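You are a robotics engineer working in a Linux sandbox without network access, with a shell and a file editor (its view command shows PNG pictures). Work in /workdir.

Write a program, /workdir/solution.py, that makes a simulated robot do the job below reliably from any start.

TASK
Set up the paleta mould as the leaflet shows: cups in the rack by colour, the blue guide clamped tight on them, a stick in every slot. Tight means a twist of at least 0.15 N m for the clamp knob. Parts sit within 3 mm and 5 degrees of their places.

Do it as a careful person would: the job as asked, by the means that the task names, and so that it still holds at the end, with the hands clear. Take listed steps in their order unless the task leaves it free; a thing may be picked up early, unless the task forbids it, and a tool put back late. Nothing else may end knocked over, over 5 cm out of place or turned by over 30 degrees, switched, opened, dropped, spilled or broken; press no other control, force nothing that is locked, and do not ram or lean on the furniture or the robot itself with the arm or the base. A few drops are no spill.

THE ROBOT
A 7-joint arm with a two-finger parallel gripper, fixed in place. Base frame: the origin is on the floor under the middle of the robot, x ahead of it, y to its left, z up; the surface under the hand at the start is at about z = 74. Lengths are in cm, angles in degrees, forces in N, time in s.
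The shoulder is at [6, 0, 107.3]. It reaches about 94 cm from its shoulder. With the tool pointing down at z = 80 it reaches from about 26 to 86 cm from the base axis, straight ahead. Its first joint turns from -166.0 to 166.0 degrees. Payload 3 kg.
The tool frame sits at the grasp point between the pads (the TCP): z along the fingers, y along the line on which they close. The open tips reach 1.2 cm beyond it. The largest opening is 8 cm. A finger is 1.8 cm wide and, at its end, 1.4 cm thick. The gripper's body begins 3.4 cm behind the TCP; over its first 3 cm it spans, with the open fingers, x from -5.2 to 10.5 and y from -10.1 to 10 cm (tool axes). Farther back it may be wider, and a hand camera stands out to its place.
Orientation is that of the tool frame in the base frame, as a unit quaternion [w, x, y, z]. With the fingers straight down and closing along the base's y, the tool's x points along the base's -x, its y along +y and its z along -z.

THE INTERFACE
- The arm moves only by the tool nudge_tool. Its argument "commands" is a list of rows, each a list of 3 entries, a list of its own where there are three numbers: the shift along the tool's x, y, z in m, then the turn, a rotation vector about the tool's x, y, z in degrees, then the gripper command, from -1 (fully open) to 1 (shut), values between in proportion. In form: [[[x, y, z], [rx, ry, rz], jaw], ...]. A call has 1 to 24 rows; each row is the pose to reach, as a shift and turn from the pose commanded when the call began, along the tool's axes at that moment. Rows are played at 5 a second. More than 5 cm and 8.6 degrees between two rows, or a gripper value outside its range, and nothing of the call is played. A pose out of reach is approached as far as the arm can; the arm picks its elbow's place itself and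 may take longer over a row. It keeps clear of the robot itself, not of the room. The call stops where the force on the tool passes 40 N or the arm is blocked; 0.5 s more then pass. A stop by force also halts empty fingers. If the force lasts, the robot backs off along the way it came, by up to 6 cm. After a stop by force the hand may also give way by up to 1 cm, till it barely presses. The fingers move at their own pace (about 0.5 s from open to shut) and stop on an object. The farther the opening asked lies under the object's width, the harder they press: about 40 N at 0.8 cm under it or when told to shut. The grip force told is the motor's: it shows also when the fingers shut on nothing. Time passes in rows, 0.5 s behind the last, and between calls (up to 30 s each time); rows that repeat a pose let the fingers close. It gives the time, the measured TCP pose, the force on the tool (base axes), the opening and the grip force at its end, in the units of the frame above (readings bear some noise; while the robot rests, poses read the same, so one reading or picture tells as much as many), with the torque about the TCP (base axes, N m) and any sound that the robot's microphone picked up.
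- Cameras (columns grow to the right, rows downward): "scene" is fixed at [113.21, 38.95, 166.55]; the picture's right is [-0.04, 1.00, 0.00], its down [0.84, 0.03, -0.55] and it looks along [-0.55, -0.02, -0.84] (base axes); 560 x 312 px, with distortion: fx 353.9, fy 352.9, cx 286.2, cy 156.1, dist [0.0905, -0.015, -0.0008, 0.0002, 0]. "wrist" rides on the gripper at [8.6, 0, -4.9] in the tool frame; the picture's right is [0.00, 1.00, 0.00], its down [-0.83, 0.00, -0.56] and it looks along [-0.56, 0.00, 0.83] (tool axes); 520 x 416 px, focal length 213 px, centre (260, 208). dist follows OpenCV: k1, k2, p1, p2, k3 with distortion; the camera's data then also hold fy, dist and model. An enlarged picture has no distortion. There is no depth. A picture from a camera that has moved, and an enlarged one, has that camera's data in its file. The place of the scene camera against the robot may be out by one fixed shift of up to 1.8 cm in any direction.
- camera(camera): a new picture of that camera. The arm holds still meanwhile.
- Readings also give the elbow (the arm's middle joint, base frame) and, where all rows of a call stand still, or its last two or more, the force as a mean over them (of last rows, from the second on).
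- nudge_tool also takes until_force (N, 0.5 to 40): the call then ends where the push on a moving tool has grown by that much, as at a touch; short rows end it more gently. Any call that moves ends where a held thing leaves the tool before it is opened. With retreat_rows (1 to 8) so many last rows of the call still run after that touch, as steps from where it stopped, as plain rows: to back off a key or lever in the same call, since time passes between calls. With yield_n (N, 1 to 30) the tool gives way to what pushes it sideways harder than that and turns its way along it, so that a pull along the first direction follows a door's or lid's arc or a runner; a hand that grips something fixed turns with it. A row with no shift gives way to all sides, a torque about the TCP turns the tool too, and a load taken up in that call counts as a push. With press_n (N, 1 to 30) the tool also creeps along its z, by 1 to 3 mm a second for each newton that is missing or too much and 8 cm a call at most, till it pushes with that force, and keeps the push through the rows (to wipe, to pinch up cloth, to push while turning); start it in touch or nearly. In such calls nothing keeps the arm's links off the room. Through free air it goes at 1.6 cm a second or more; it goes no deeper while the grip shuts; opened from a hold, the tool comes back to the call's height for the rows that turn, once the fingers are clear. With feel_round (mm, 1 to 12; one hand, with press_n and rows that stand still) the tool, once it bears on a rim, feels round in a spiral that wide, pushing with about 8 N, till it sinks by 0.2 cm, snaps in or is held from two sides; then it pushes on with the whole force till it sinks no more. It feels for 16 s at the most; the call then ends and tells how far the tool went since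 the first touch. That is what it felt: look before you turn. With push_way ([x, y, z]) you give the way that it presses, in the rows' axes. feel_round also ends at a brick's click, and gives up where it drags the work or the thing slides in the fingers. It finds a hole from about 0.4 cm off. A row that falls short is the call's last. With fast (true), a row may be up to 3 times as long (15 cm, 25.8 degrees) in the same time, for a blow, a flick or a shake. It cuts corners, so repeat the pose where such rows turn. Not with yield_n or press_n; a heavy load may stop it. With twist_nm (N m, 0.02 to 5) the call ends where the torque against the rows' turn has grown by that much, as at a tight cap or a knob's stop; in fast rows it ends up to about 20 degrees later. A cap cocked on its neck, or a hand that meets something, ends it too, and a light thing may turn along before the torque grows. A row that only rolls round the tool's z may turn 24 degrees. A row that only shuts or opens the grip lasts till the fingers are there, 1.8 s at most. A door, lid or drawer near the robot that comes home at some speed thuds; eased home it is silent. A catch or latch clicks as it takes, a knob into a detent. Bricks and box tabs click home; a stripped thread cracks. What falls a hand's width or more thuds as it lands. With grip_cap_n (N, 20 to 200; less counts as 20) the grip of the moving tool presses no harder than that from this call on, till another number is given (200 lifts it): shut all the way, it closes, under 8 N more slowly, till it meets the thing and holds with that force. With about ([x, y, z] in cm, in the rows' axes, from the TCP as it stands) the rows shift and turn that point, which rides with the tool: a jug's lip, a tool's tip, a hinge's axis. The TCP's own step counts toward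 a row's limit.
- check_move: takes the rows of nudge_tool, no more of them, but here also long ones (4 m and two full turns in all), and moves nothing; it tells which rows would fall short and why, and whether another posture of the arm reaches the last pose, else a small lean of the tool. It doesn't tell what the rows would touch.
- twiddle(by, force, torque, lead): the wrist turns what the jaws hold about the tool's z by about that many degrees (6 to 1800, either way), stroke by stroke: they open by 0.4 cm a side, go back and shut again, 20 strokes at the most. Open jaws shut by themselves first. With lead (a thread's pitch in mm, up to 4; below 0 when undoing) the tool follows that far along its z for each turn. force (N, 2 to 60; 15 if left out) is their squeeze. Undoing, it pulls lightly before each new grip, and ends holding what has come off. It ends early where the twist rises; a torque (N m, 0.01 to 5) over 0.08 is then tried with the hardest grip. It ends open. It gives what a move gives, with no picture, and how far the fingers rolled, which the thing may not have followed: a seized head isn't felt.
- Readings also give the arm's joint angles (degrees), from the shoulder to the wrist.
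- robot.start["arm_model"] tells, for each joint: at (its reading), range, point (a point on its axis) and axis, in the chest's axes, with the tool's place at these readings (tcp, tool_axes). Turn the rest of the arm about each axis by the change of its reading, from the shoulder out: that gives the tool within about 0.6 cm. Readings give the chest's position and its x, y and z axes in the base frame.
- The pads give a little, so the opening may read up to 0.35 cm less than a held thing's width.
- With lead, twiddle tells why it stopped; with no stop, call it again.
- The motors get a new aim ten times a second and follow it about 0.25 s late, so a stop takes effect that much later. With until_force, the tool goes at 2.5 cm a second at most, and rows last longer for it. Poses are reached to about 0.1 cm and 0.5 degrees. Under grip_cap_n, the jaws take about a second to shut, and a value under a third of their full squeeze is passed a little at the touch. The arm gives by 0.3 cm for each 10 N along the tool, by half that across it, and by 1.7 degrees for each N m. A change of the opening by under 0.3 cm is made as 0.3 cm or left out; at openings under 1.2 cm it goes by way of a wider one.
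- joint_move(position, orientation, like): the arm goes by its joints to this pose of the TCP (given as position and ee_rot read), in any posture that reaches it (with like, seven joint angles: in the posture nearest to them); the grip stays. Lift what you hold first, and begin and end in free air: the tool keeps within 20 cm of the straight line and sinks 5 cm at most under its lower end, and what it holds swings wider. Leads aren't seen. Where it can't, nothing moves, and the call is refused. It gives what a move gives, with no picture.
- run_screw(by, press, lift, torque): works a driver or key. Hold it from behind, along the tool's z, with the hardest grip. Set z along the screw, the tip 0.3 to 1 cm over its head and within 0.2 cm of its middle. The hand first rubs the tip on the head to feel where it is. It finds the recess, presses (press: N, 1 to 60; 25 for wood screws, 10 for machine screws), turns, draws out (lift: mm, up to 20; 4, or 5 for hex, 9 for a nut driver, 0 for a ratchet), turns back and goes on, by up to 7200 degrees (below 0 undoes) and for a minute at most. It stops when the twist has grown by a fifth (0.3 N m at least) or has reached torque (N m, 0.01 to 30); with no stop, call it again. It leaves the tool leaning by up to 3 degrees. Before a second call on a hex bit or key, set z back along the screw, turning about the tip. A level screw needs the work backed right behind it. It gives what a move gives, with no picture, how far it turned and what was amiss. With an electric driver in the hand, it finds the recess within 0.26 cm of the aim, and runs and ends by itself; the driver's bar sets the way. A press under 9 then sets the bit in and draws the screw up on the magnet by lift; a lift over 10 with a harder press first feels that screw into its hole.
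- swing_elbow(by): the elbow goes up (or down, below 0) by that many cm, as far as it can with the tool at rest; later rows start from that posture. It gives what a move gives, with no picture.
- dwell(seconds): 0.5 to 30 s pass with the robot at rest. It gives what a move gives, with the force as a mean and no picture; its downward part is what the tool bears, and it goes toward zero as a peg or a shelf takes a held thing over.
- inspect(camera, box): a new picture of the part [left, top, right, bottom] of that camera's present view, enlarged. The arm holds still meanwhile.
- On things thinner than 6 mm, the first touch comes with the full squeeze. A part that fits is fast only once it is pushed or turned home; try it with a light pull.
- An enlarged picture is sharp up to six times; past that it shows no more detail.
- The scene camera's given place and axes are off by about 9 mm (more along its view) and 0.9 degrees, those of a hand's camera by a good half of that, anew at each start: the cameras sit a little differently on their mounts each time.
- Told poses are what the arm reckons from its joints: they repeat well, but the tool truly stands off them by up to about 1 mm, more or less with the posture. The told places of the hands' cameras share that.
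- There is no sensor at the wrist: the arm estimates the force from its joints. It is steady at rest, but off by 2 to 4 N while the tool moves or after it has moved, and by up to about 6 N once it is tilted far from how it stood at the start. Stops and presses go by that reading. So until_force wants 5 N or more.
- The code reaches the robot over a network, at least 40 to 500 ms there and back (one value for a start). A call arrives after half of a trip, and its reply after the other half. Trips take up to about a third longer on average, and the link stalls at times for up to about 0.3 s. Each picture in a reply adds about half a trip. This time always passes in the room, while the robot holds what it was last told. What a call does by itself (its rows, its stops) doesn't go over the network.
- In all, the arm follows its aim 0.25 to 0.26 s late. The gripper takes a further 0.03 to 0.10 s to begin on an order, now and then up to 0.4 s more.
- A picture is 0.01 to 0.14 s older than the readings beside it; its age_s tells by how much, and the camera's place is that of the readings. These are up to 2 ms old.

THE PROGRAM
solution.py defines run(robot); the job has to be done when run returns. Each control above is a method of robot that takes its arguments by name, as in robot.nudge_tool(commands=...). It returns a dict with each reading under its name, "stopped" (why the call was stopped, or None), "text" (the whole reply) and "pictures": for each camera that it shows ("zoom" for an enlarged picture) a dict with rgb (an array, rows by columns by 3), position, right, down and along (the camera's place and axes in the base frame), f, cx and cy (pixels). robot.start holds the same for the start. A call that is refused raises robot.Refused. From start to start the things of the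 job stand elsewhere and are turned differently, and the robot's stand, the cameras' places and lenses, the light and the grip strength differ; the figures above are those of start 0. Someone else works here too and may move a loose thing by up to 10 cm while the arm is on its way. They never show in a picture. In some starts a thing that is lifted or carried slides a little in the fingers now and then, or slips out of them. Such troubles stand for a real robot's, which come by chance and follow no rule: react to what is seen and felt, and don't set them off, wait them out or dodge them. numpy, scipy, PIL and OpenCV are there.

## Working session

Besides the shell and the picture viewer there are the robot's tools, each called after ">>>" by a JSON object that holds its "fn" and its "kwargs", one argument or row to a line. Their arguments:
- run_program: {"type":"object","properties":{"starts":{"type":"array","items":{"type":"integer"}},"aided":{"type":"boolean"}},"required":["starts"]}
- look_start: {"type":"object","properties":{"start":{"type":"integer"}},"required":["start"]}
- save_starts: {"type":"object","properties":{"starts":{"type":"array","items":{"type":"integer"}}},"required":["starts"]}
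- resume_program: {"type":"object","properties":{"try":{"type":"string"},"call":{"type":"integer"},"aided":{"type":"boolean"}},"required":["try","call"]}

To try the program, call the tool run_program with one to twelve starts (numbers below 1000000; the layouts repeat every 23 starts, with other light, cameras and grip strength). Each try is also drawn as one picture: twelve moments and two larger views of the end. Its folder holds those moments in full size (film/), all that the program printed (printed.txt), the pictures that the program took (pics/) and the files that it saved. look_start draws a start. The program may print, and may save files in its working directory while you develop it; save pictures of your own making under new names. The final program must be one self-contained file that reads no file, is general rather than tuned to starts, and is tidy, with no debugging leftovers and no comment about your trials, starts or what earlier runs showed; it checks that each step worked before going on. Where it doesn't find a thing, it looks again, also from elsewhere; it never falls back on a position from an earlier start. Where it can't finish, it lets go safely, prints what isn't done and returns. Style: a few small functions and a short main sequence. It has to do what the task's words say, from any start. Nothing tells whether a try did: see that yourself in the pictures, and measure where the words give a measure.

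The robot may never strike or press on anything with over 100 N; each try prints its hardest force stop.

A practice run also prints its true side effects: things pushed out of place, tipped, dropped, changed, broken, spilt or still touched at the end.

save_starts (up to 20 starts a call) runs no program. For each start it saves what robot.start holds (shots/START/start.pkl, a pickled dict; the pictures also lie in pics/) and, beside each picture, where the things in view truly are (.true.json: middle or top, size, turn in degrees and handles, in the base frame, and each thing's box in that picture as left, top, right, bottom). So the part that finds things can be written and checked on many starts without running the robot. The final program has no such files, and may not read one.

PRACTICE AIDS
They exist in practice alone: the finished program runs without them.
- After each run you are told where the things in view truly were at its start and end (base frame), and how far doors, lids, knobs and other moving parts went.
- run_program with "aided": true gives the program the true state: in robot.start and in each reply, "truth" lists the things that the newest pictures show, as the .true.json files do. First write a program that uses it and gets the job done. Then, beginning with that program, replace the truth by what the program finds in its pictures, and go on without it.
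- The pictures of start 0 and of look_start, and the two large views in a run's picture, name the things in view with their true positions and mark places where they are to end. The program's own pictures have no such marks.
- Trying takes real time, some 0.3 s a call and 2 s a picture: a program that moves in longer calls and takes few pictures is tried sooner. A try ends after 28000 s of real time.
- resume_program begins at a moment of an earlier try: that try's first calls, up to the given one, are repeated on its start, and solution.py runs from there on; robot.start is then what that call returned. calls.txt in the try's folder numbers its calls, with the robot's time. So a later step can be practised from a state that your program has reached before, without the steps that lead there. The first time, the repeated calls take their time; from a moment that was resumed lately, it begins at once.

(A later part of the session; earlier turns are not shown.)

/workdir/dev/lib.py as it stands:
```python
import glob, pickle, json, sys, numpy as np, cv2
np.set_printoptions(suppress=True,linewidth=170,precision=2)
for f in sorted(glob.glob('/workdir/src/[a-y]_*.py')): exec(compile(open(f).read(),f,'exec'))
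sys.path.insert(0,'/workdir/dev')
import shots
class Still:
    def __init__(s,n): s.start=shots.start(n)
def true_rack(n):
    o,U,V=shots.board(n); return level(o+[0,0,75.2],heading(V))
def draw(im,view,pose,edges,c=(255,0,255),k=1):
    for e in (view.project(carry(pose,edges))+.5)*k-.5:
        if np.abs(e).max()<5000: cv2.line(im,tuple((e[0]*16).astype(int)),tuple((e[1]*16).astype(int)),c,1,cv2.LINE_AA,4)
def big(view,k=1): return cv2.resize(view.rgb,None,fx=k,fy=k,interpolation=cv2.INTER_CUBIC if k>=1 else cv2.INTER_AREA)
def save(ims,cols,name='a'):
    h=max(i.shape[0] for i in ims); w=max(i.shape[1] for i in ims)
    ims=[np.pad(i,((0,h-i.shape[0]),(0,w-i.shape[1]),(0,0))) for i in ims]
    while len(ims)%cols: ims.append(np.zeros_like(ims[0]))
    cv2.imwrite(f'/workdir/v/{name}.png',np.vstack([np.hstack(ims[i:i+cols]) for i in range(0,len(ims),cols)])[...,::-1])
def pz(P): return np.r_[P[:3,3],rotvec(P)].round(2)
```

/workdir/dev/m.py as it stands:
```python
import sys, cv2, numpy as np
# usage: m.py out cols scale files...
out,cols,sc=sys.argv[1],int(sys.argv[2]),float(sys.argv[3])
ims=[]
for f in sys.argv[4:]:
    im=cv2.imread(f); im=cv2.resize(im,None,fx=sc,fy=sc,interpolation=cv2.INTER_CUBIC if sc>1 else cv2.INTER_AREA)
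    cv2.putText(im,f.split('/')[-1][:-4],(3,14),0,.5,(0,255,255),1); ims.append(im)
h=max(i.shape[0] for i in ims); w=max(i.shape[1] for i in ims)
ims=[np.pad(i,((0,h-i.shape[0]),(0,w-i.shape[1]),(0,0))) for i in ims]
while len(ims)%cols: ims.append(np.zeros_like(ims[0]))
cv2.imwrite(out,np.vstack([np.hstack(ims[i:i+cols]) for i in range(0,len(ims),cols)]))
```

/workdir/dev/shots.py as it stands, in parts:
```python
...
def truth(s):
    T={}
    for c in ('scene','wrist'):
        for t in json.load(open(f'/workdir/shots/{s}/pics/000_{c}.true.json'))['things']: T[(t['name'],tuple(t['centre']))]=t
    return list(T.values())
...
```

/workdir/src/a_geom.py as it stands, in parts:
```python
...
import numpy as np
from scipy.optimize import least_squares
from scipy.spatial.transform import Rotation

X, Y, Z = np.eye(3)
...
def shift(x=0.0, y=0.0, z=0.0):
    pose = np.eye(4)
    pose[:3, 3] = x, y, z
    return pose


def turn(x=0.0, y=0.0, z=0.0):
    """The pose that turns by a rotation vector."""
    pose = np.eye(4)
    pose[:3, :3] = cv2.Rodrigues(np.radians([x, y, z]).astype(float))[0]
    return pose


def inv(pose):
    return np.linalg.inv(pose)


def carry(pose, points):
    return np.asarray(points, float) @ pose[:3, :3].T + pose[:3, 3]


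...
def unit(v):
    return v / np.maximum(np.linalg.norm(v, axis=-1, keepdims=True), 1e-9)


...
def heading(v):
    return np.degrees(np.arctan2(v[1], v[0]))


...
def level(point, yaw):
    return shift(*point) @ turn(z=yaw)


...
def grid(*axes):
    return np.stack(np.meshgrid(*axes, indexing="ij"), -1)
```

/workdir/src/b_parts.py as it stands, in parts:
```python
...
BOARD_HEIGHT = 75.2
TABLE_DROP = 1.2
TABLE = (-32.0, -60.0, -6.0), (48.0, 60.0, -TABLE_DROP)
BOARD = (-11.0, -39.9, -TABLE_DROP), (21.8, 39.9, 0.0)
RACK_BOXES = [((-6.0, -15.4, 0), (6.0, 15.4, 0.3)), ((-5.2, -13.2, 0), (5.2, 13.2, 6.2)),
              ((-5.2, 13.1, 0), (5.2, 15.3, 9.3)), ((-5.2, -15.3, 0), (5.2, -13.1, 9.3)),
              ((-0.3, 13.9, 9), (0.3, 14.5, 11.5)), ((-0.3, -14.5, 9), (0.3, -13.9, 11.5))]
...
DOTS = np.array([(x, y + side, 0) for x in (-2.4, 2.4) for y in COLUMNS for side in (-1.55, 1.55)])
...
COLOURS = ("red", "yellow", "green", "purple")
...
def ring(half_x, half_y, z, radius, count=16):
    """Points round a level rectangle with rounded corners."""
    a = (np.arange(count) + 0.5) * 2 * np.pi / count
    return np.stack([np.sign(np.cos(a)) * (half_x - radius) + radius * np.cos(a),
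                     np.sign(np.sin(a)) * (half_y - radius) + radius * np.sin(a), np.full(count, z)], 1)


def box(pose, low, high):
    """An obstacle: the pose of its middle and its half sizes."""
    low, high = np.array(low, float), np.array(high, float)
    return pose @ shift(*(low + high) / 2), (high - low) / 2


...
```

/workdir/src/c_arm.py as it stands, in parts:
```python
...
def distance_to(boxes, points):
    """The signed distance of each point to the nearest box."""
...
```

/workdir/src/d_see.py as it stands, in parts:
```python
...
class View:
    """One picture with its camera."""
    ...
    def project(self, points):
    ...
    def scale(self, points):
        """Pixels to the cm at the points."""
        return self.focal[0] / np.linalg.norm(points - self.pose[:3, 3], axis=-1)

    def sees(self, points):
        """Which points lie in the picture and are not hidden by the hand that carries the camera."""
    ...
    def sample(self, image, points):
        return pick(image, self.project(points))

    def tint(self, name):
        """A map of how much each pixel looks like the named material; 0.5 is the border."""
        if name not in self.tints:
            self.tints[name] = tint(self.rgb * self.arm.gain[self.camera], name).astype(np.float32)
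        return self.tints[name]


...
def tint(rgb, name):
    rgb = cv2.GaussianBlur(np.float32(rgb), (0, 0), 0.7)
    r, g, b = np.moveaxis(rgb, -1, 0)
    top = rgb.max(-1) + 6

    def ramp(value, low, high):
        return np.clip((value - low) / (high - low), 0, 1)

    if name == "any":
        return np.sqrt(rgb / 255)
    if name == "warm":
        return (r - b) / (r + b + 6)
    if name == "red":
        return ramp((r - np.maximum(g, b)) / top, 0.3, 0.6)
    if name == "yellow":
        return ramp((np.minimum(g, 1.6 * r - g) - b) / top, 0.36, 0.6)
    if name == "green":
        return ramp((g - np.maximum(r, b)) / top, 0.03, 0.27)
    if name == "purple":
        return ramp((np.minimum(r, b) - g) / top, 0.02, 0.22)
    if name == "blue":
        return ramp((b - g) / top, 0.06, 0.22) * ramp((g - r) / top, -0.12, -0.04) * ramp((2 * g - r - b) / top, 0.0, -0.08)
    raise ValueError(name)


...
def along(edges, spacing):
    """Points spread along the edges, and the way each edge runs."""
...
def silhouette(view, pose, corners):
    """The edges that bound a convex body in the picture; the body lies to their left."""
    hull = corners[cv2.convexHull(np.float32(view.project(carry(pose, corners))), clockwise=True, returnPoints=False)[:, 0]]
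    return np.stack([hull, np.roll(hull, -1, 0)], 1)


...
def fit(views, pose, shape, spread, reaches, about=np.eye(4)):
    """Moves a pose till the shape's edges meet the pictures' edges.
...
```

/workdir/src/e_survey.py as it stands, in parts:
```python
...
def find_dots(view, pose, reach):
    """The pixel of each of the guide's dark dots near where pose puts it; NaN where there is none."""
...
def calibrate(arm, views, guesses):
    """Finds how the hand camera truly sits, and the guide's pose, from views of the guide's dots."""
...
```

View /workdir/v/a.png

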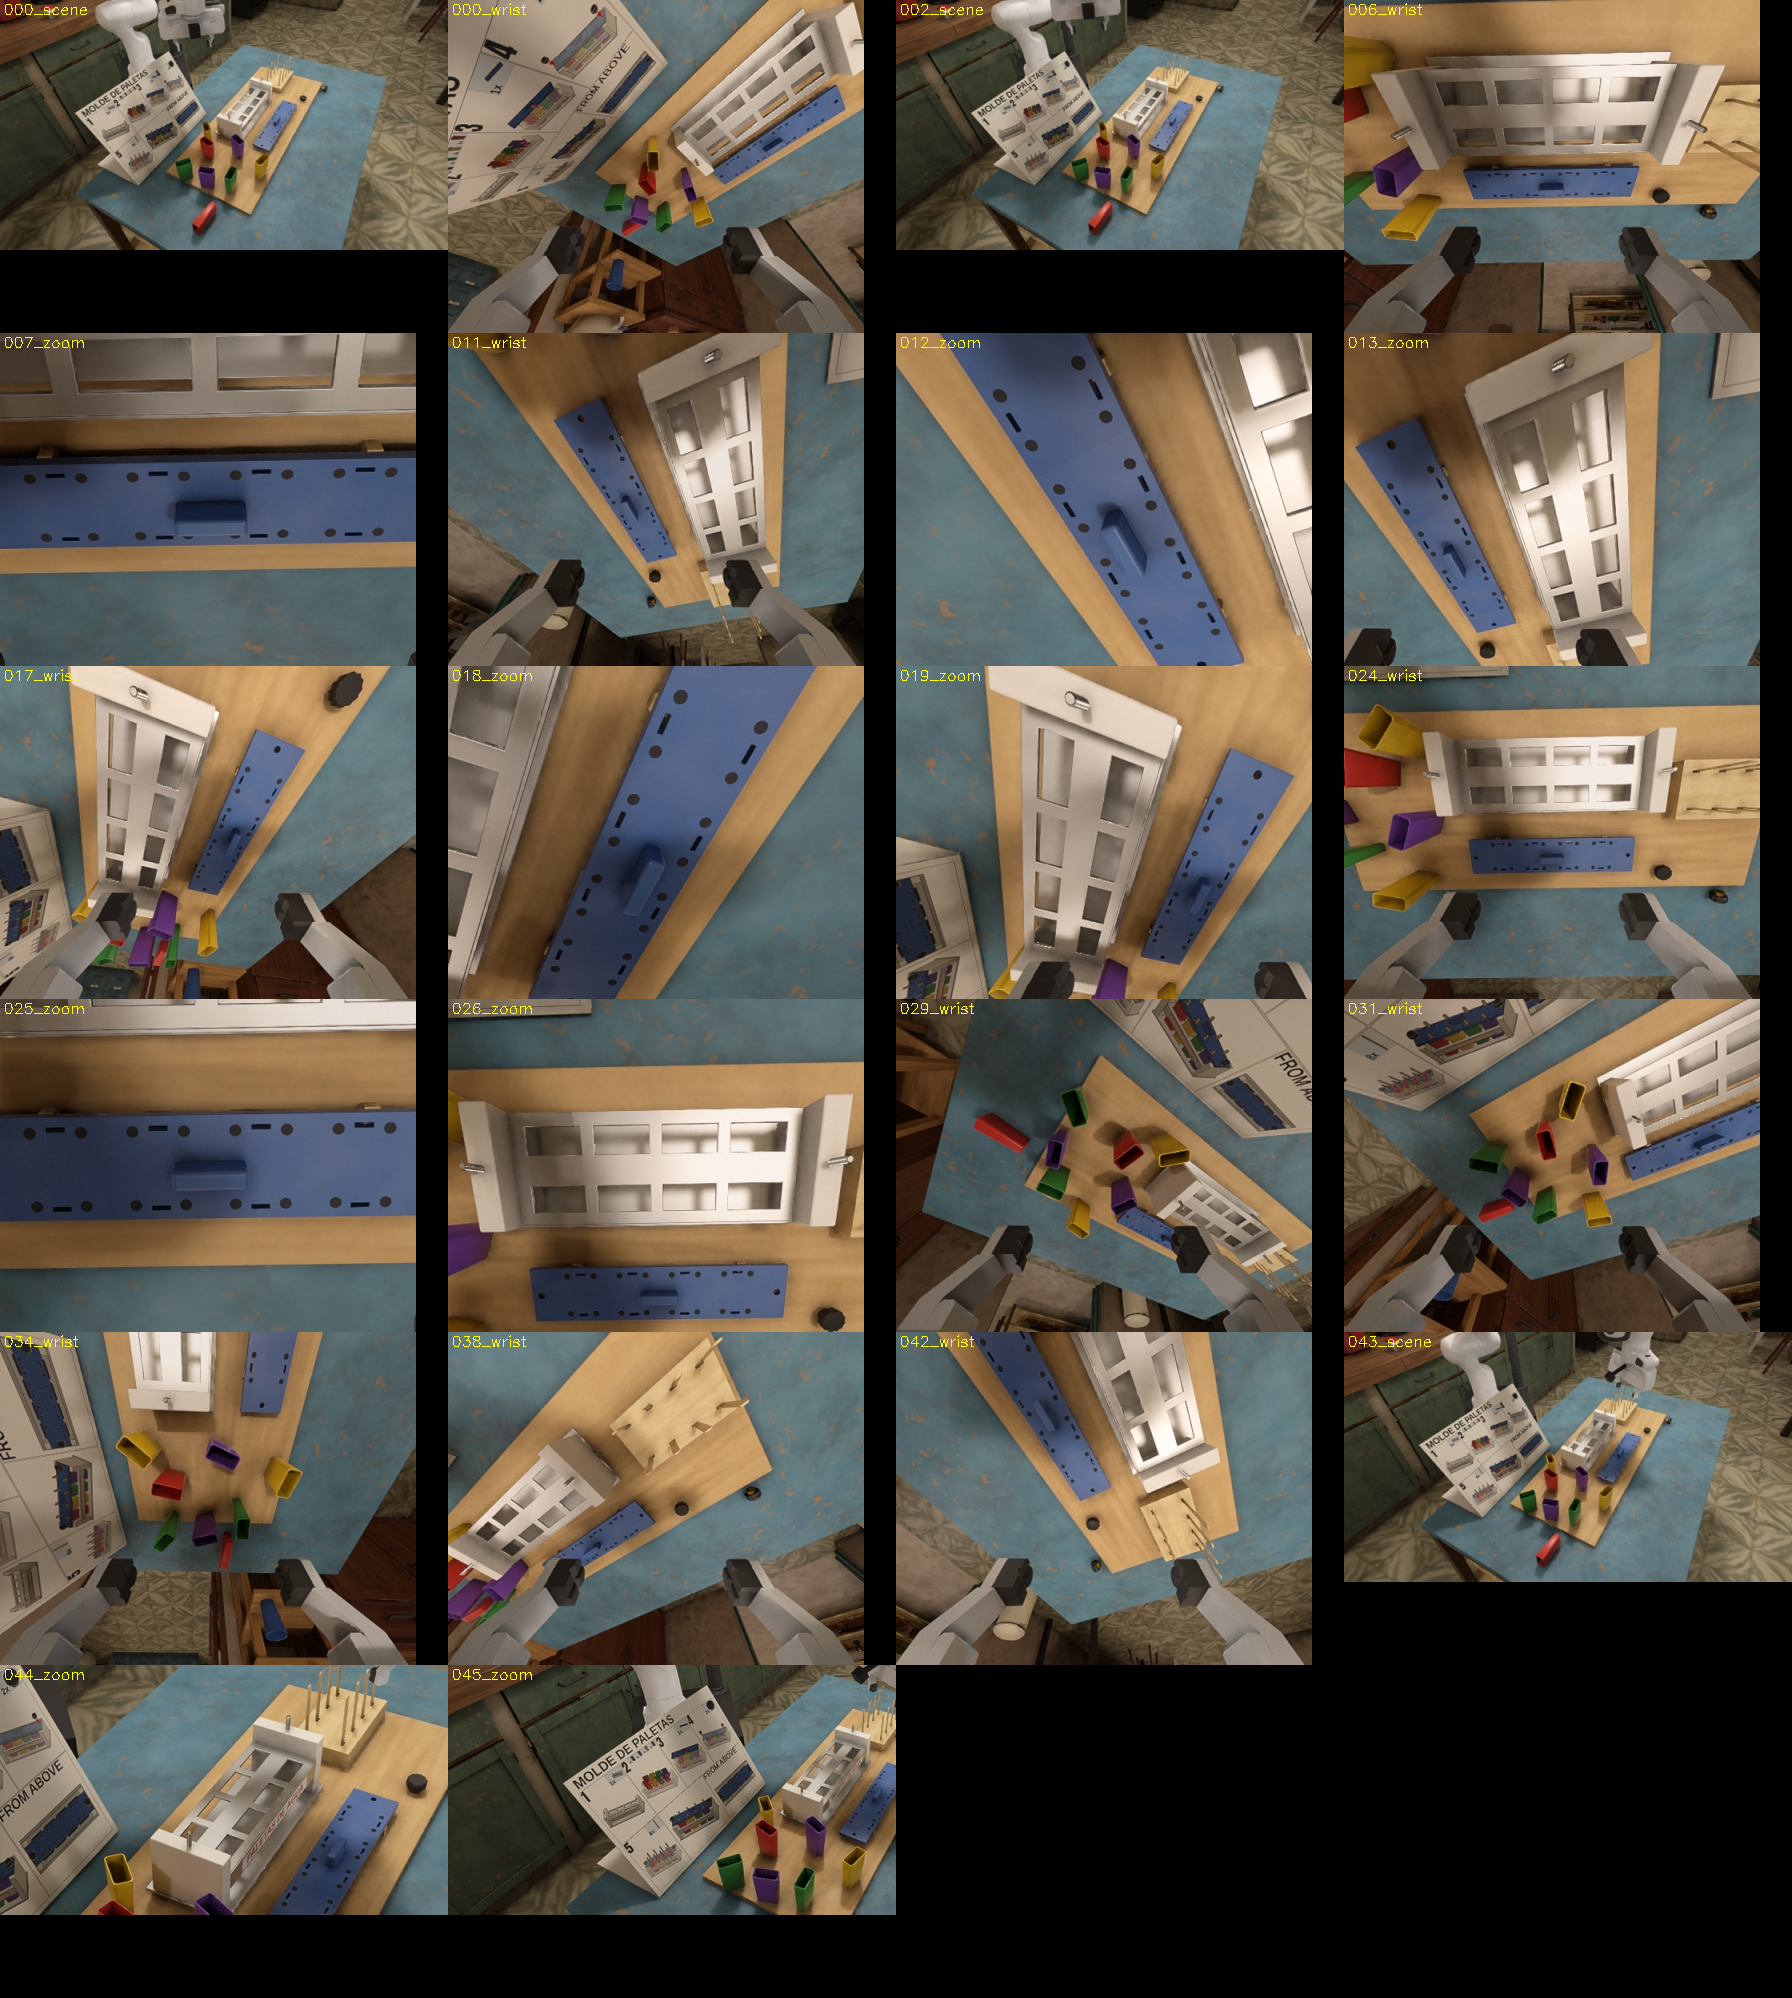

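```bash
cd /workdir && cat >> dev/lib.py <<'E'
def load(path):
    L=pickle.load(open(path,'rb'))
    class A: pass
    arm=A(); arm.skew=L['skew']; arm.gain=L['gain']; arm.mounts=L['mounts']
    def mk(d):
        v=View.__new__(View); v.__dict__.update(d); v.arm=arm; v.tints={}; return v
    for k,x in list(L.items()):
        if isinstance(x,list) and x and isinstance(x[0],dict) and 'rgb' in x[0]: L[k]=[mk(d) for d in x]
    L['arm']=arm
    return L
E
cat > /tmp/a.py <<'E'
exec(open('/workdir/dev/lib.py').read())
for n in (2,7,8,9):
    L=load(f'/workdir/runs/009_start{n}/log.pkl')
    st=[t for t in shots.truth(n) if 'stick' in t['name'] and t['tilt']==2]
    P=carry(inv(L['rack']),np.array([t['centre'] for t in st]))
    print(n,st[0]['yaw'],heading(L['rack'][:3,0]).round(2),P.mean(0),len(st))
    print(P[:,:2].T)
    res=[]
    for v in L['views']:
        d=find_dots(v,L['guide'],0.3); pts=carry(L['guide'],DOTS)
        r=(v.project(pts)-d)/v.scale(pts)[:,None]
        res.append((np.isfinite(d[:,0]).sum(),np.sqrt(np.nanmean(r**2)).round(4)))
    print(res)
E
python3 /tmp/a.py
```

```text
2 135.0 45.45 [ 2.54 29.94  5.78] 8
[[ 5.46 -0.48  5.57 -0.51  5.53 -0.41  5.56 -0.38]
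 [23.64 23.68 27.81 27.86 31.98 32.03 36.22 36.27]]
[(np.int64(14), np.float64(0.0187)), (np.int64(16), np.float64(0.0085)), (np.int64(16), np.float64(0.0118)), (np.int64(16), np.float64(0.0046))]
7 90.0 -0.38 [ 2.15 29.79  5.83] 8
[[ 5.19 -0.81  5.16 -0.84  5.13 -0.87  5.1  -0.9 ]
 [23.51 23.47 27.71 27.67 31.91 31.87 36.11 36.07]]
[(np.int64(14), np.float64(0.0135)), (np.int64(16), np.float64(0.0046)), (np.int64(16), np.float64(0.006)), (np.int64(16), np.float64(0.0052))]
8 135.0 43.75 [ 1.73 29.74  5.72] 8
[[ 4.86 -1.14  4.77 -1.24  4.68 -1.26  4.59 -1.42]
 [23.56 23.35 27.66 27.6  31.9  31.77 36.14 35.94]]
[(np.int64(14), np.float64(0.0197)), (np.int64(16), np.float64(0.0095)), (np.int64(16), np.float64(0.0084)), (np.int64(16), np.float64(0.0202))]
9 135.0 45.29 [ 2.44 29.85  5.73] 8
[[ 5.44 -0.64  5.39 -0.55  5.48 -0.53  5.5  -0.58]
 [23.55 23.58 27.72 27.75 31.89 31.99 36.13 36.16]]
[(np.int64(14), np.float64(0.0118)), (np.int64(16), np.float64(0.0069)), (np.int64(16), np.float64(0.0121)), (np.int64(16), np.float64(0.0057))]
```

```bash
cd /workdir && cat > /tmp/a.py <<'E'
exec(open('/workdir/dev/lib.py').read())
for n in (2,7,8,9):
    L=load(f'/workdir/runs/009_start{n}/log.pkl')
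    vs=L['views']+L['over']
    g=calibrate(L['arm'],vs,[L['guide']]*len(vs))
    print(n,pz(g),pz(L['arm'].skew['wrist']), pz(true_rack(n)@shift(14,0,2)))
    res=[]
    for v in vs:
        d=find_dots(v,g,0.3); pts=carry(g,DOTS)
        r=(v.project(pts)-d)/v.scale(pts)[:,None]
        res.append((int(np.isfinite(d[:,0]).sum()),float(np.sqrt(np.nanmean(r**2)).round(4))))
    print(res)
E
python3 /tmp/a.py 2>&1 | grep -v -i warn
```

```text
  res.append((int(np.isfinite(d[:,0]).sum()),float(np.sqrt(np.nanmean(r**2)).round(4))))
2 [58.07 49.46 77.13  0.    0.   45.02] [ 0.04 -0.    0.24  0.47  0.26 -0.15] [57.94 49.53 77.2   0.    0.   45.  ]
[(14, 0.0247), (16, 0.0072), (16, 0.0133), (16, 0.0117), (6, 0.0501), (14, 0.0343), (4, 0.0289), (12, 0.0215), (15, 0.0149)]
7 [70.93 -6.01 77.05  0.    0.    0.04] [ 0.3  -0.22  0.97 -0.42  0.18 -0.54] [70.95 -5.96 77.2   0.    0.    0.  ]
[(14, 0.0112), (16, 0.0113), (16, 0.01), (16, 0.0092), (7, 0.0302), (12, 0.0221), (4, 0.0103), (14, 0.0133), (15, 0.0129)]
8 [57.94 56.46 77.18  0.    0.   44.96] [ 0.24 -0.13 -0.18 -0.25 -0.31 -0.33] [57.94 56.59 77.2   0.    0.   45.  ]
[(14, 0.031), (16, 0.0088), (16, 0.0264), (16, 0.0305), (5, 0.0266), (13, 0.039), (5, 0.0268), (13, 0.0186), (14, 0.0114)]
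9 [51.01 56.6  77.18  0.    0.   44.98] [-0.2   0.98 -0.47  0.11  0.38 -0.11] [50.89 56.59 77.2   0.    0.   45.  ]
[(14, 0.0132), (16, 0.0068), (16, 0.014), (16, 0.0097), (0, nan), (12, 0.0373), (5, 0.0063), (11, 0.0262), (13, 0.013)]
```

```bash
cd /workdir && ls runs/006_start0/pics/*.png runs/005_start0/pics/*.png | xargs -n1 basename | tr '\n' ' '; python3 dev/m.py v/a.png 5 0.7 runs/006_start0/pics/*zoom.png; cat > /tmp/a.py <<'E'
exec(open('/workdir/dev/lib.py').read())
for n in range(23):
    R=true_rack(n)
    for t in shots.truth(n):
        if 'knob' in t['name'] or ('cup' in t['name'] and t['tilt']>1) or 'guide' in t['name']:
            print(n,t['name'],carry(inv(R),t['centre']),t['size'],t['yaw'],t['tilt'],t['foot_top_z'],round(np.hypot(t['centre'][0]-6,t['centre'][1]),1))
E
python3 /tmp/a.py
```

```text
000_scene.png 000_wrist.png 004_wrist.png 005_zoom.png 008_wrist.png 009_zoom.png 011_wrist.png 012_zoom.png 015_wrist.png 016_zoom.png 018_wrist.png 019_zoom.png 022_wrist.png 023_zoom.png 025_wrist.png 026_zoom.png 030_wrist.png 031_zoom.png 033_wrist.png 034_zoom.png 037_wrist.png 038_zoom.png 040_wrist.png 041_zoom.png 000_scene.png 000_wrist.png 004_wrist.png 009_wrist.png 010_zoom.png 011_zoom.png 012_zoom.png 013_zoom.png 022_wrist.png 023_zoom.png 024_zoom.png 031_wrist.png 032_zoom.png 033_zoom.png 034_zoom.png 039_wrist.png 040_zoom.png 041_zoom.png 046_wrist.png 047_zoom.png 048_zoom.png 052_wrist.png 053_zoom.png 054_zoom.png 059_wrist.png 060_zoom.png 061_zoom.png 066_wrist.png 067_zoom.png 068_zoom.png 073_wrist.png 074_zoom.png 079_wrist.png 080_zoom.png 085_wrist.png 086_zoom.png 091_wrist.png 092_zoom.png 097_wrist.png 098_zoom.png 0 red paleta cup [ 13.81 -48.11  -0.1 ] [5.1, 2.5, 8.8] 40.0 88 [73.7, 76.5] 84.4
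2 red paleta cup [ 10.91 -48.01   1.2 ] [5.1, 2.5, 8.8] -49.0 88 [73.7, 79.1] 84.8
4 green paleta cup [ -2.75 -46.34  -0.1 ] [5.1, 2.5, 8.8] 168.0 88 [73.7, 76.5] 74.9
12 red paleta cup [ 14.75 -46.94  -0.1 ] [5.1, 2.5, 8.8] -2.0 88 [73.7, 76.5] 75.8
13 green paleta cup [ -1.95 -45.98  -0.1 ] [5.1, 2.5, 8.8] 44.0 88 [73.7, 76.5] 74.3
14 purple paleta cup [  5.75 -43.44  -0.1 ] [5.1, 2.5, 8.8] -99.0 88 [73.7, 76.5] 79.2
14 stick guide [14.05  4.96  2.7 ] [30.6, 6.8, 3.0] -180.0 0 [76.4, 79.4] 71.0
14 clamp knob [23.85 -1.24  0.1 ] [2.9, 2.9, 2.1] -1.0 90 [73.4, 77.2] 81.0
14 clamp knob [16.45 24.76  1.  ] [2.9, 2.9, 2.1] -126.0 0 [75.2, 77.3] 76.0
16 green paleta cup [ -3.45 -44.97   1.2 ] [5.1, 2.5, 8.8] -41.0 88 [73.7, 79.1] 71.6
18 purple paleta cup [  1.56 -46.38  -0.1 ] [5.1, 2.5, 8.8] 40.0 88 [73.7, 76.5] 79.6
22 red paleta cup [ 15.35 -46.14   1.2 ] [5.1, 2.5, 8.8] -92.0 88 [73.7, 79.1] 87.5
22 green paleta cup [ -7.15 -49.24  -0.1 ] [5.1, 2.5, 8.8] 177.0 88 [73.7, 76.5] 74.4
```

View /workdir/v/a.png

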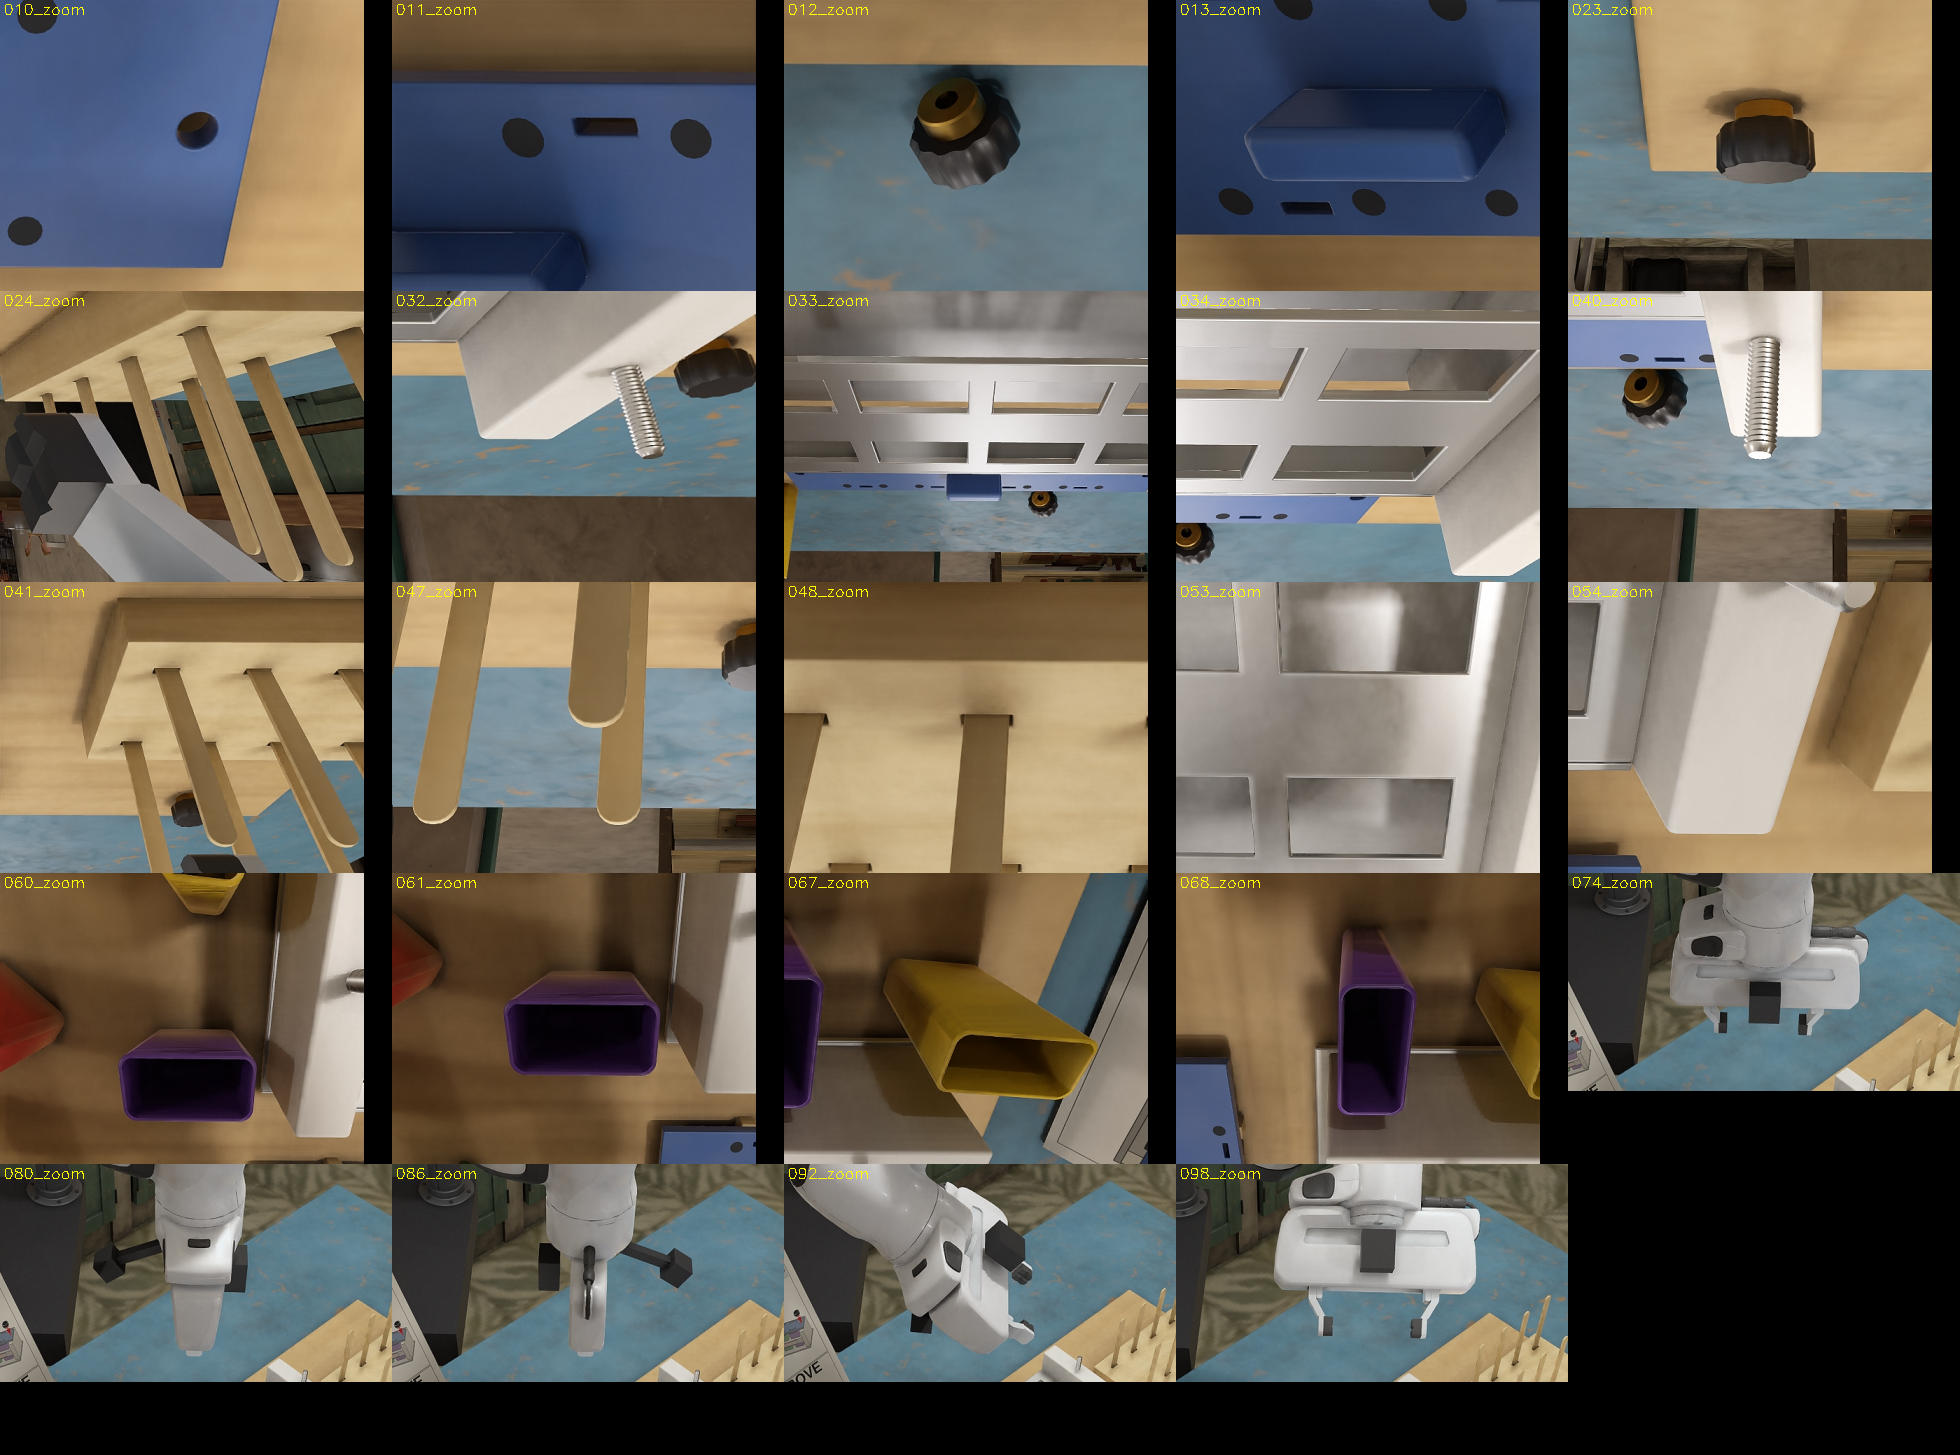

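```bash
cd /workdir && python3 - <<'E'
import re
s=open('src/a_geom.py').read()
s=s.replace("from scipy.optimize import least_squares\n","from scipy.optimize import least_squares\nfrom scipy.spatial import ConvexHull\n")
open('src/a_geom.py','w').write(s)
s=open('src/d_see.py').read()
s=s.replace('''    raise ValueError(name)''','''    if name == "black":
        return ramp(top, 95, 60) * ramp((rgb.max(-1) - rgb.min(-1)) / (top + 20), 0.3, 0.18)
    raise ValueError(name)''')
open('src/d_see.py','w').write(s)
E
cat > src/f_things.py <<'E'


# ---------------------------------------------------------------- loose parts

class Kind:
    """A kind of part: its convex body, the ways it can lie and its turns that change nothing."""

    def __init__(self, corners, rests, sides, cell):
        self.corners, self.sides = corners, sides
        self.low, self.high = corners.min(0), corners.max(0)
        self.middle = (self.low + self.high) / 2
        self.faces = ConvexHull(corners).equations
        points = self.middle + grid(*[np.arange(-k, k + 1) * cell for k in ((self.high - self.middle) / cell + 2).astype(int)]).reshape(-1, 3)
        depth = self.depth(points)
        self.inside, self.shell = points[depth > 0.2], points[(depth < -0.4) & (depth > -0.4 - cell)]
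        self.balls = np.concatenate([np.column_stack([points, depth])[depth > 0.2][::2], np.pad(corners[::2], ((0, 0), (0, 1)))])
        self.rests = [shift(*-carry(rest, self.middle)[:2], -carry(rest, corners)[:, 2].min()) @ rest for rest in rests]

    def depth(self, points):
        """How far inside the body the points lie."""
        return -(points @ self.faces[:, :3].T + self.faces[:, 3]).max(-1)


CUP = Kind(np.concatenate([ring(0.97, 2.27, 0, 0.3), ring(1.25, 2.55, 8.8, 0.4)]),
           [turn(), turn(y=91.8), turn(x=91.8), turn(x=180)], 2, 0.8)
KNOB = Kind(np.concatenate([ring(r, r, z, r, 24) for r, z in ((0.9, 0), (1.42, 0.8), (1.42, 1.9), (1.25, 2.1))]),
            [turn(), turn(y=90), turn(x=180)], 24, 0.5)


class Thing:
    """One loose part, and where it is thought to be."""

    def __init__(self, kind, material, pose=None):
        self.kind, self.material, self.pose = kind, material, pose
        self.in_hand, self.done = None, False

    @property
    def middle(self):
        return carry(self.pose, self.kind.middle)

    def shape(self, view, pose):
        return [(silhouette(view, pose, self.kind.corners), self.material)]


def ground(boxes, points):
    """The height of the highest level top under each point."""
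    height = np.zeros(points.shape[:-1])
    for pose, half in boxes:
        over = (np.abs((points - pose[:3, 3]) @ pose[:3, :2]) < half[:2]).all(-1)
        height = np.where(over & (pose[2, 2] > 0.99), np.maximum(height, pose[2, 3] + half[2]), height)
    return height


def evidence(view, material, points):
    """How much the picture shows the material at the points, and where nothing else is in the way."""
    value = view.sample(view.tint(material), points)
    others = np.max([view.sample(view.tint(name), points) for name in COLOURS if name != material], 0)
    return value, view.sees(points) & ((others < 0.5) | (value > 0.5))


def agreement(views, thing, pose):
    """From 0 to 1, how well the pictures show the thing at the pose; None where they can't tell."""
    scores, weights = [], []
    for view in views:
        value, open_ = evidence(view, thing.material, carry(pose, thing.kind.inside))
        if open_.mean() > 0.25:
            points, ways = along(silhouette(view, pose, thing.kind.corners), 0.4)
            points, ways = carry(pose, points), ways @ pose[:3, :3].T
            beside = view.sample(view.tint(thing.material), points + 0.4 * unit(np.cross(points - view.pose[:3, 3], ways)))
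            scores.append(value[open_].mean() - beside.mean())
            weights.append(open_.mean())
    return np.average(scores, weights=weights) if scores else None


def settle(views, thing, pose, spread, reaches=(0.7, 0.35, 0.2, 0.12)):
    """Fits a thing to the pictures, with the spread along the base's axes; gives a score and the pose."""
    about = inv(pose) @ shift(*carry(pose, thing.kind.middle))
    pose, share = fit(views, pose, thing.shape, spread, reaches, about)
    return ((agreement(views, thing, pose) or 0) + share) / 2, pose


def search(views, thing, fixtures, others, middle, half):
    """The best resting pose for a thing within half of the middle, and its score."""
    kind, cell = thing.kind, 0.5
    corner = np.array([*middle[:2] - half, BOARD_HEIGHT - TABLE_DROP + cell / 2])
    flat = corner + grid(*[np.arange(0, 2 * half, cell)] * 2, [0.0])[:, :, 0]
    floor = ground(fixtures, flat)
    space = flat[:, :, None] + np.arange(0, 14, cell)[:, None] * Z
    shown, seen = np.zeros((2, *space.shape[:-1]))
    for view in views:
        value, open_ = evidence(view, thing.material, space)
        shown, seen = shown + value * open_, seen + open_
    filled = (shown / np.maximum(seen, 2)) ** 3
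    busy = filled > 0.1
    filled[busy] *= distance_to(others, space[busy]) > 0.3
    heap = cv2.GaussianBlur(filled.sum(2) * (floor > 0), (0, 0), 2)
    peaks = np.argwhere((heap == cv2.dilate(heap, np.ones((9, 9)))) & (heap > 0.3))
    near = grid(*[np.arange(-6, 7)] * 2).reshape(-1, 2)
    spots = np.clip((peaks[np.argsort(-heap[tuple(peaks.T)])[:4], None] + near).reshape(-1, 2), 0, len(flat) - 1)
    spots = np.column_stack([flat[tuple(spots.T)][:, :2], floor[tuple(spots.T)]])
    guesses = []
    for rest, side in itertools.product(kind.rests, (0, 180)):
        upright = abs(rest[2, 2]) > 0.9
        if len(spots) and not (upright and side):
            yaws = side + np.arange(0, 360 / kind.sides if upright else 180, 15)
            scores = 0
            for points, sign in ((kind.inside, 1), (kind.shell[::3], -1)):
                turned = np.array([carry(turn(z=yaw) @ rest, points) for yaw in yaws])
                cells = np.round((spots[:, None, None] + turned - corner) / cell).astype(int)
                scores = scores + sign * filled[tuple(np.moveaxis(np.clip(cells, 0, np.array(filled.shape) - 1), -1, 0))].mean(-1)
            spot, yaw = np.unravel_index(scores.argmax(), scores.shape)
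            guesses.append((scores.max(), level(spots[spot], yaws[yaw]) @ rest))
    fits = [settle(views, thing, pose, (1, 1, 0.05, 0, 0, 15)) for score, pose in guesses if score > 0.6 * max(g[0] for g in guesses)]
    thing.fits = fits
    return max(fits, key=lambda found: found[0], default=(0.0, None))
E
cat > dev/o1.py <<'E'
exec(open('/workdir/dev/lib.py').read())
import time
ims=[]
for n in (2,7,8,9):
    L=load(f'/workdir/runs/009_start{n}/log.pkl')
    vs=L['views']+L['over']
    g=calibrate(L['arm'],vs,[L['guide']]*len(vs)); rack=g@shift(-14,0,-2)
    fx=[box(rack,*c) for c in [TABLE,BOARD]+RACK_BOXES]
    others=fx[2:]+[box(g,(-3.4,-15.3,-1),(3.4,15.3,2.2))]; T=[]
    tr=[t for t in shots.truth(n) if 'cup' in t['name']]
    for m in COLOURS*2+('black','black'):
        t0=time.time()
        th=Thing(KNOB if m=='black' else CUP,m)
        V=L['over'][3:] if m=='black' else L['over'][:3]
        s,p=search(V,th,fx,others,carry(rack,(15,18,0) if m=='black' else (5,-33,0)),24)
        if p is None: print(n,m,'none'); continue
        th.pose=p; others.append(box(p,th.kind.low,th.kind.high)); T.append((th,V))
        e=min([(np.linalg.norm(th.middle-t['centre']),t) for t in tr if m in t['name']],key=lambda a:a[0],default=(0,dict(centre=th.middle,yaw=0)))
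        print(n,m,round(s,2),np.array(sorted([f[0] for f in th.fits])[::-1]),th.middle-e[1]['centre'],round((heading(p[:3,1])-e[1]['yaw']+90)%180-90,1),p[2,:3],round(time.time()-t0,1))
    for v in L['over'][1:4]:
        im=big(v)
        for th,V in T: draw(im,v,th.pose,silhouette(v,th.pose,th.kind.corners),(255,255,255))
        ims.append(im)
save(ims,3)
E
python3 dev/o1.py
```

```text
2 red 0.79 [0.79 0.77 0.76 0.65 0.52 0.45] [ 0.17 -0.16 -0.13] 0.6 [0. 0. 1.] 1.2
2 yellow 0.7 [0.7  0.62 0.41 0.39] [ 0.42 -0.14 -0.09] 13.1 [0. 0. 1.] 0.6
2 green 0.67 [0.67 0.62] [ 0.11 -0.18 -0.12] 1.7 [0. 0. 1.] 0.6
2 purple 0.71 [0.71 0.63] [ 0.17 -0.02 -0.09] 4.6 [0. 0. 1.] 0.7
2 red 0.77 [0.77 0.76 0.52 0.45 0.37 0.35] [ 0.08 -0.2   0.15] 3.1 [ 0.    1.   -0.03] 0.9
2 yellow 0.48 [0.48 0.28 0.28] [ 1.14  0.97 -0.06] 14.7 [ 0.  0. -1.] 0.7
2 green 0.77 [0.77 0.63 0.36 0.33] [ 0.13 -0.1  -0.15] -1.5 [0. 0. 1.] 0.8
2 purple 0.74 [0.74 0.63] [ 0.18  0.07 -0.1 ] -2.3 [0. 0. 1.] 0.6
2 black 0.5 [0.5  0.49 0.49 0.43] [0. 0. 0.] 64.6 [-1.  0.  0.] 0.5
2 black 0.58 [0.58 0.5 ] [0. 0. 0.] -53.4 [-1. -0.  0.] 0.3
7 red 0.86 [0.86 0.66 0.39 0.38 0.35 0.33] [-0.07 -0.08 -0.17] 1.6 [0. 0. 1.] 1.1
7 yellow 0.67 [0.67 0.57 0.43 0.42 0.34 0.31] [ 0.03 -0.06 -0.18] -0.1 [ 0.  0. -1.] 0.7
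7 green 0.68 [0.68 0.65] [-0.11  0.1  -0.16] 5.2 [0. 0. 1.] 0.7
7 purple 0.68 [0.68 0.64 0.34 0.32] [-0.02  0.06 -0.19] 4.3 [0. 0. 1.] 0.8
7 red 0.66 [0.66 0.66 0.39 0.38 0.35 0.33] [-0.26  0.09 -0.13] -37.6 [0. 0. 1.] 0.9
7 yellow 0.4 [0.4  0.33 0.28 0.28 0.27] [ 0.54 -0.58 -0.15] -39.3 [0. 0. 1.] 0.7
7 green 0.63 [0.63 0.54] [ 0.03 -0.06 -0.17] -3.2 [0. 0. 1.] 0.8
7 purple 0.74 [0.74 0.64] [-0.03 -0.09 -0.2 ] -0.1 [0. 0. 1.] 0.7
7 black 0.7 [0.7  0.67 0.67 0.64] [0. 0. 0.] -89.1 [-1.  0.  0.] 0.5
7 black 0.75 [0.75 0.67 0.66 0.64] [0. 0. 0.] 71.0 [-1.  0.  0.] 0.3
8 red 0.81 [0.81 0.57 0.4  0.34] [-0.07  0.06  0.02] -0.2 [0. 0. 1.] 0.9
8 yellow 0.62 [0.62 0.61 0.45 0.42] [-0.06 -0.13 -0.03] -1.3 [ 0.  0. -1.] 0.6
8 green 0.7 [0.7  0.6  0.38 0.36] [-0.14  0.03 -0.02] -5.6 [0. 0. 1.] 0.7
8 purple 0.72 [0.72 0.6 ] [ 0.01 -0.08 -0.04] 3.7 [0. 0. 1.] 0.6
8 red 0.82 [0.82 0.69 0.4  0.34] [-0.13 -0.01 -0.04] 3.2 [0. 0. 1.] 0.7
8 yellow 0.55 [0.55 0.49] [-0.2  -0.3  -0.01] 8.1 [0. 0. 1.] 0.7
8 green 0.71 [0.71 0.65 0.38 0.36] [-0.23 -0.13 -0.04] 1.9 [0. 0. 1.] 0.7
8 purple 0.69 [0.69 0.55] [-0.12  0.01 -0.07] -2.9 [0. 0. 1.] 0.8
8 black 0.8 [0.8  0.78 0.76 0.71] [0. 0. 0.] -89.3 [0. 0. 1.] 0.5
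8 black 0.57 [0.57 0.57 0.53 0.53] [0. 0. 0.] 52.4 [-1.  0.  0.] 0.3
9 red 0.74 [0.74 0.68 0.46 0.4 ] [ 0.16  0.   -0.03] -3.8 [0. 0. 1.] 1.0
9 yellow 0.59 [0.59 0.59] [ 0.12  0.05 -0.04] -4.9 [ 0.  0. -1.] 0.5
9 green 0.73 [0.73 0.59] [ 0.07 -0.07 -0.05] -2.4 [0. 0. 1.] 0.7
9 purple 0.64 [0.64 0.61] [-0.06  0.31 -0.01] -3.3 [ 0.  0. -1.] 0.8
9 red 0.62 [0.62 0.57 0.46 0.4 ] [ 0.83  0.07 -0.04] -26.4 [0. 0. 1.] 0.9
9 yellow 0.32 [0.32 0.3  0.29 0.23] [ 1.08  1.77 -0.02] 16.1 [0. 0. 1.] 0.8
9 green 0.59 [0.59 0.59] [ 0.45  0.55 -0.01] -15.6 [0. 0. 1.] 0.8
9 purple 0.61 [0.61 0.53] [ 0.79 -0.04 -0.02] 20.2 [0. 0. 1.] 0.8
9 black 0.52 [0.52 0.51 0.5  0.44] [0. 0. 0.] 51.9 [-1.  0.  0.] 0.5
9 black 0.5 [0.5  0.49 0.46 0.45] [0. 0. 0.] -87.4 [ 0.  0. -1.] 0.3
```

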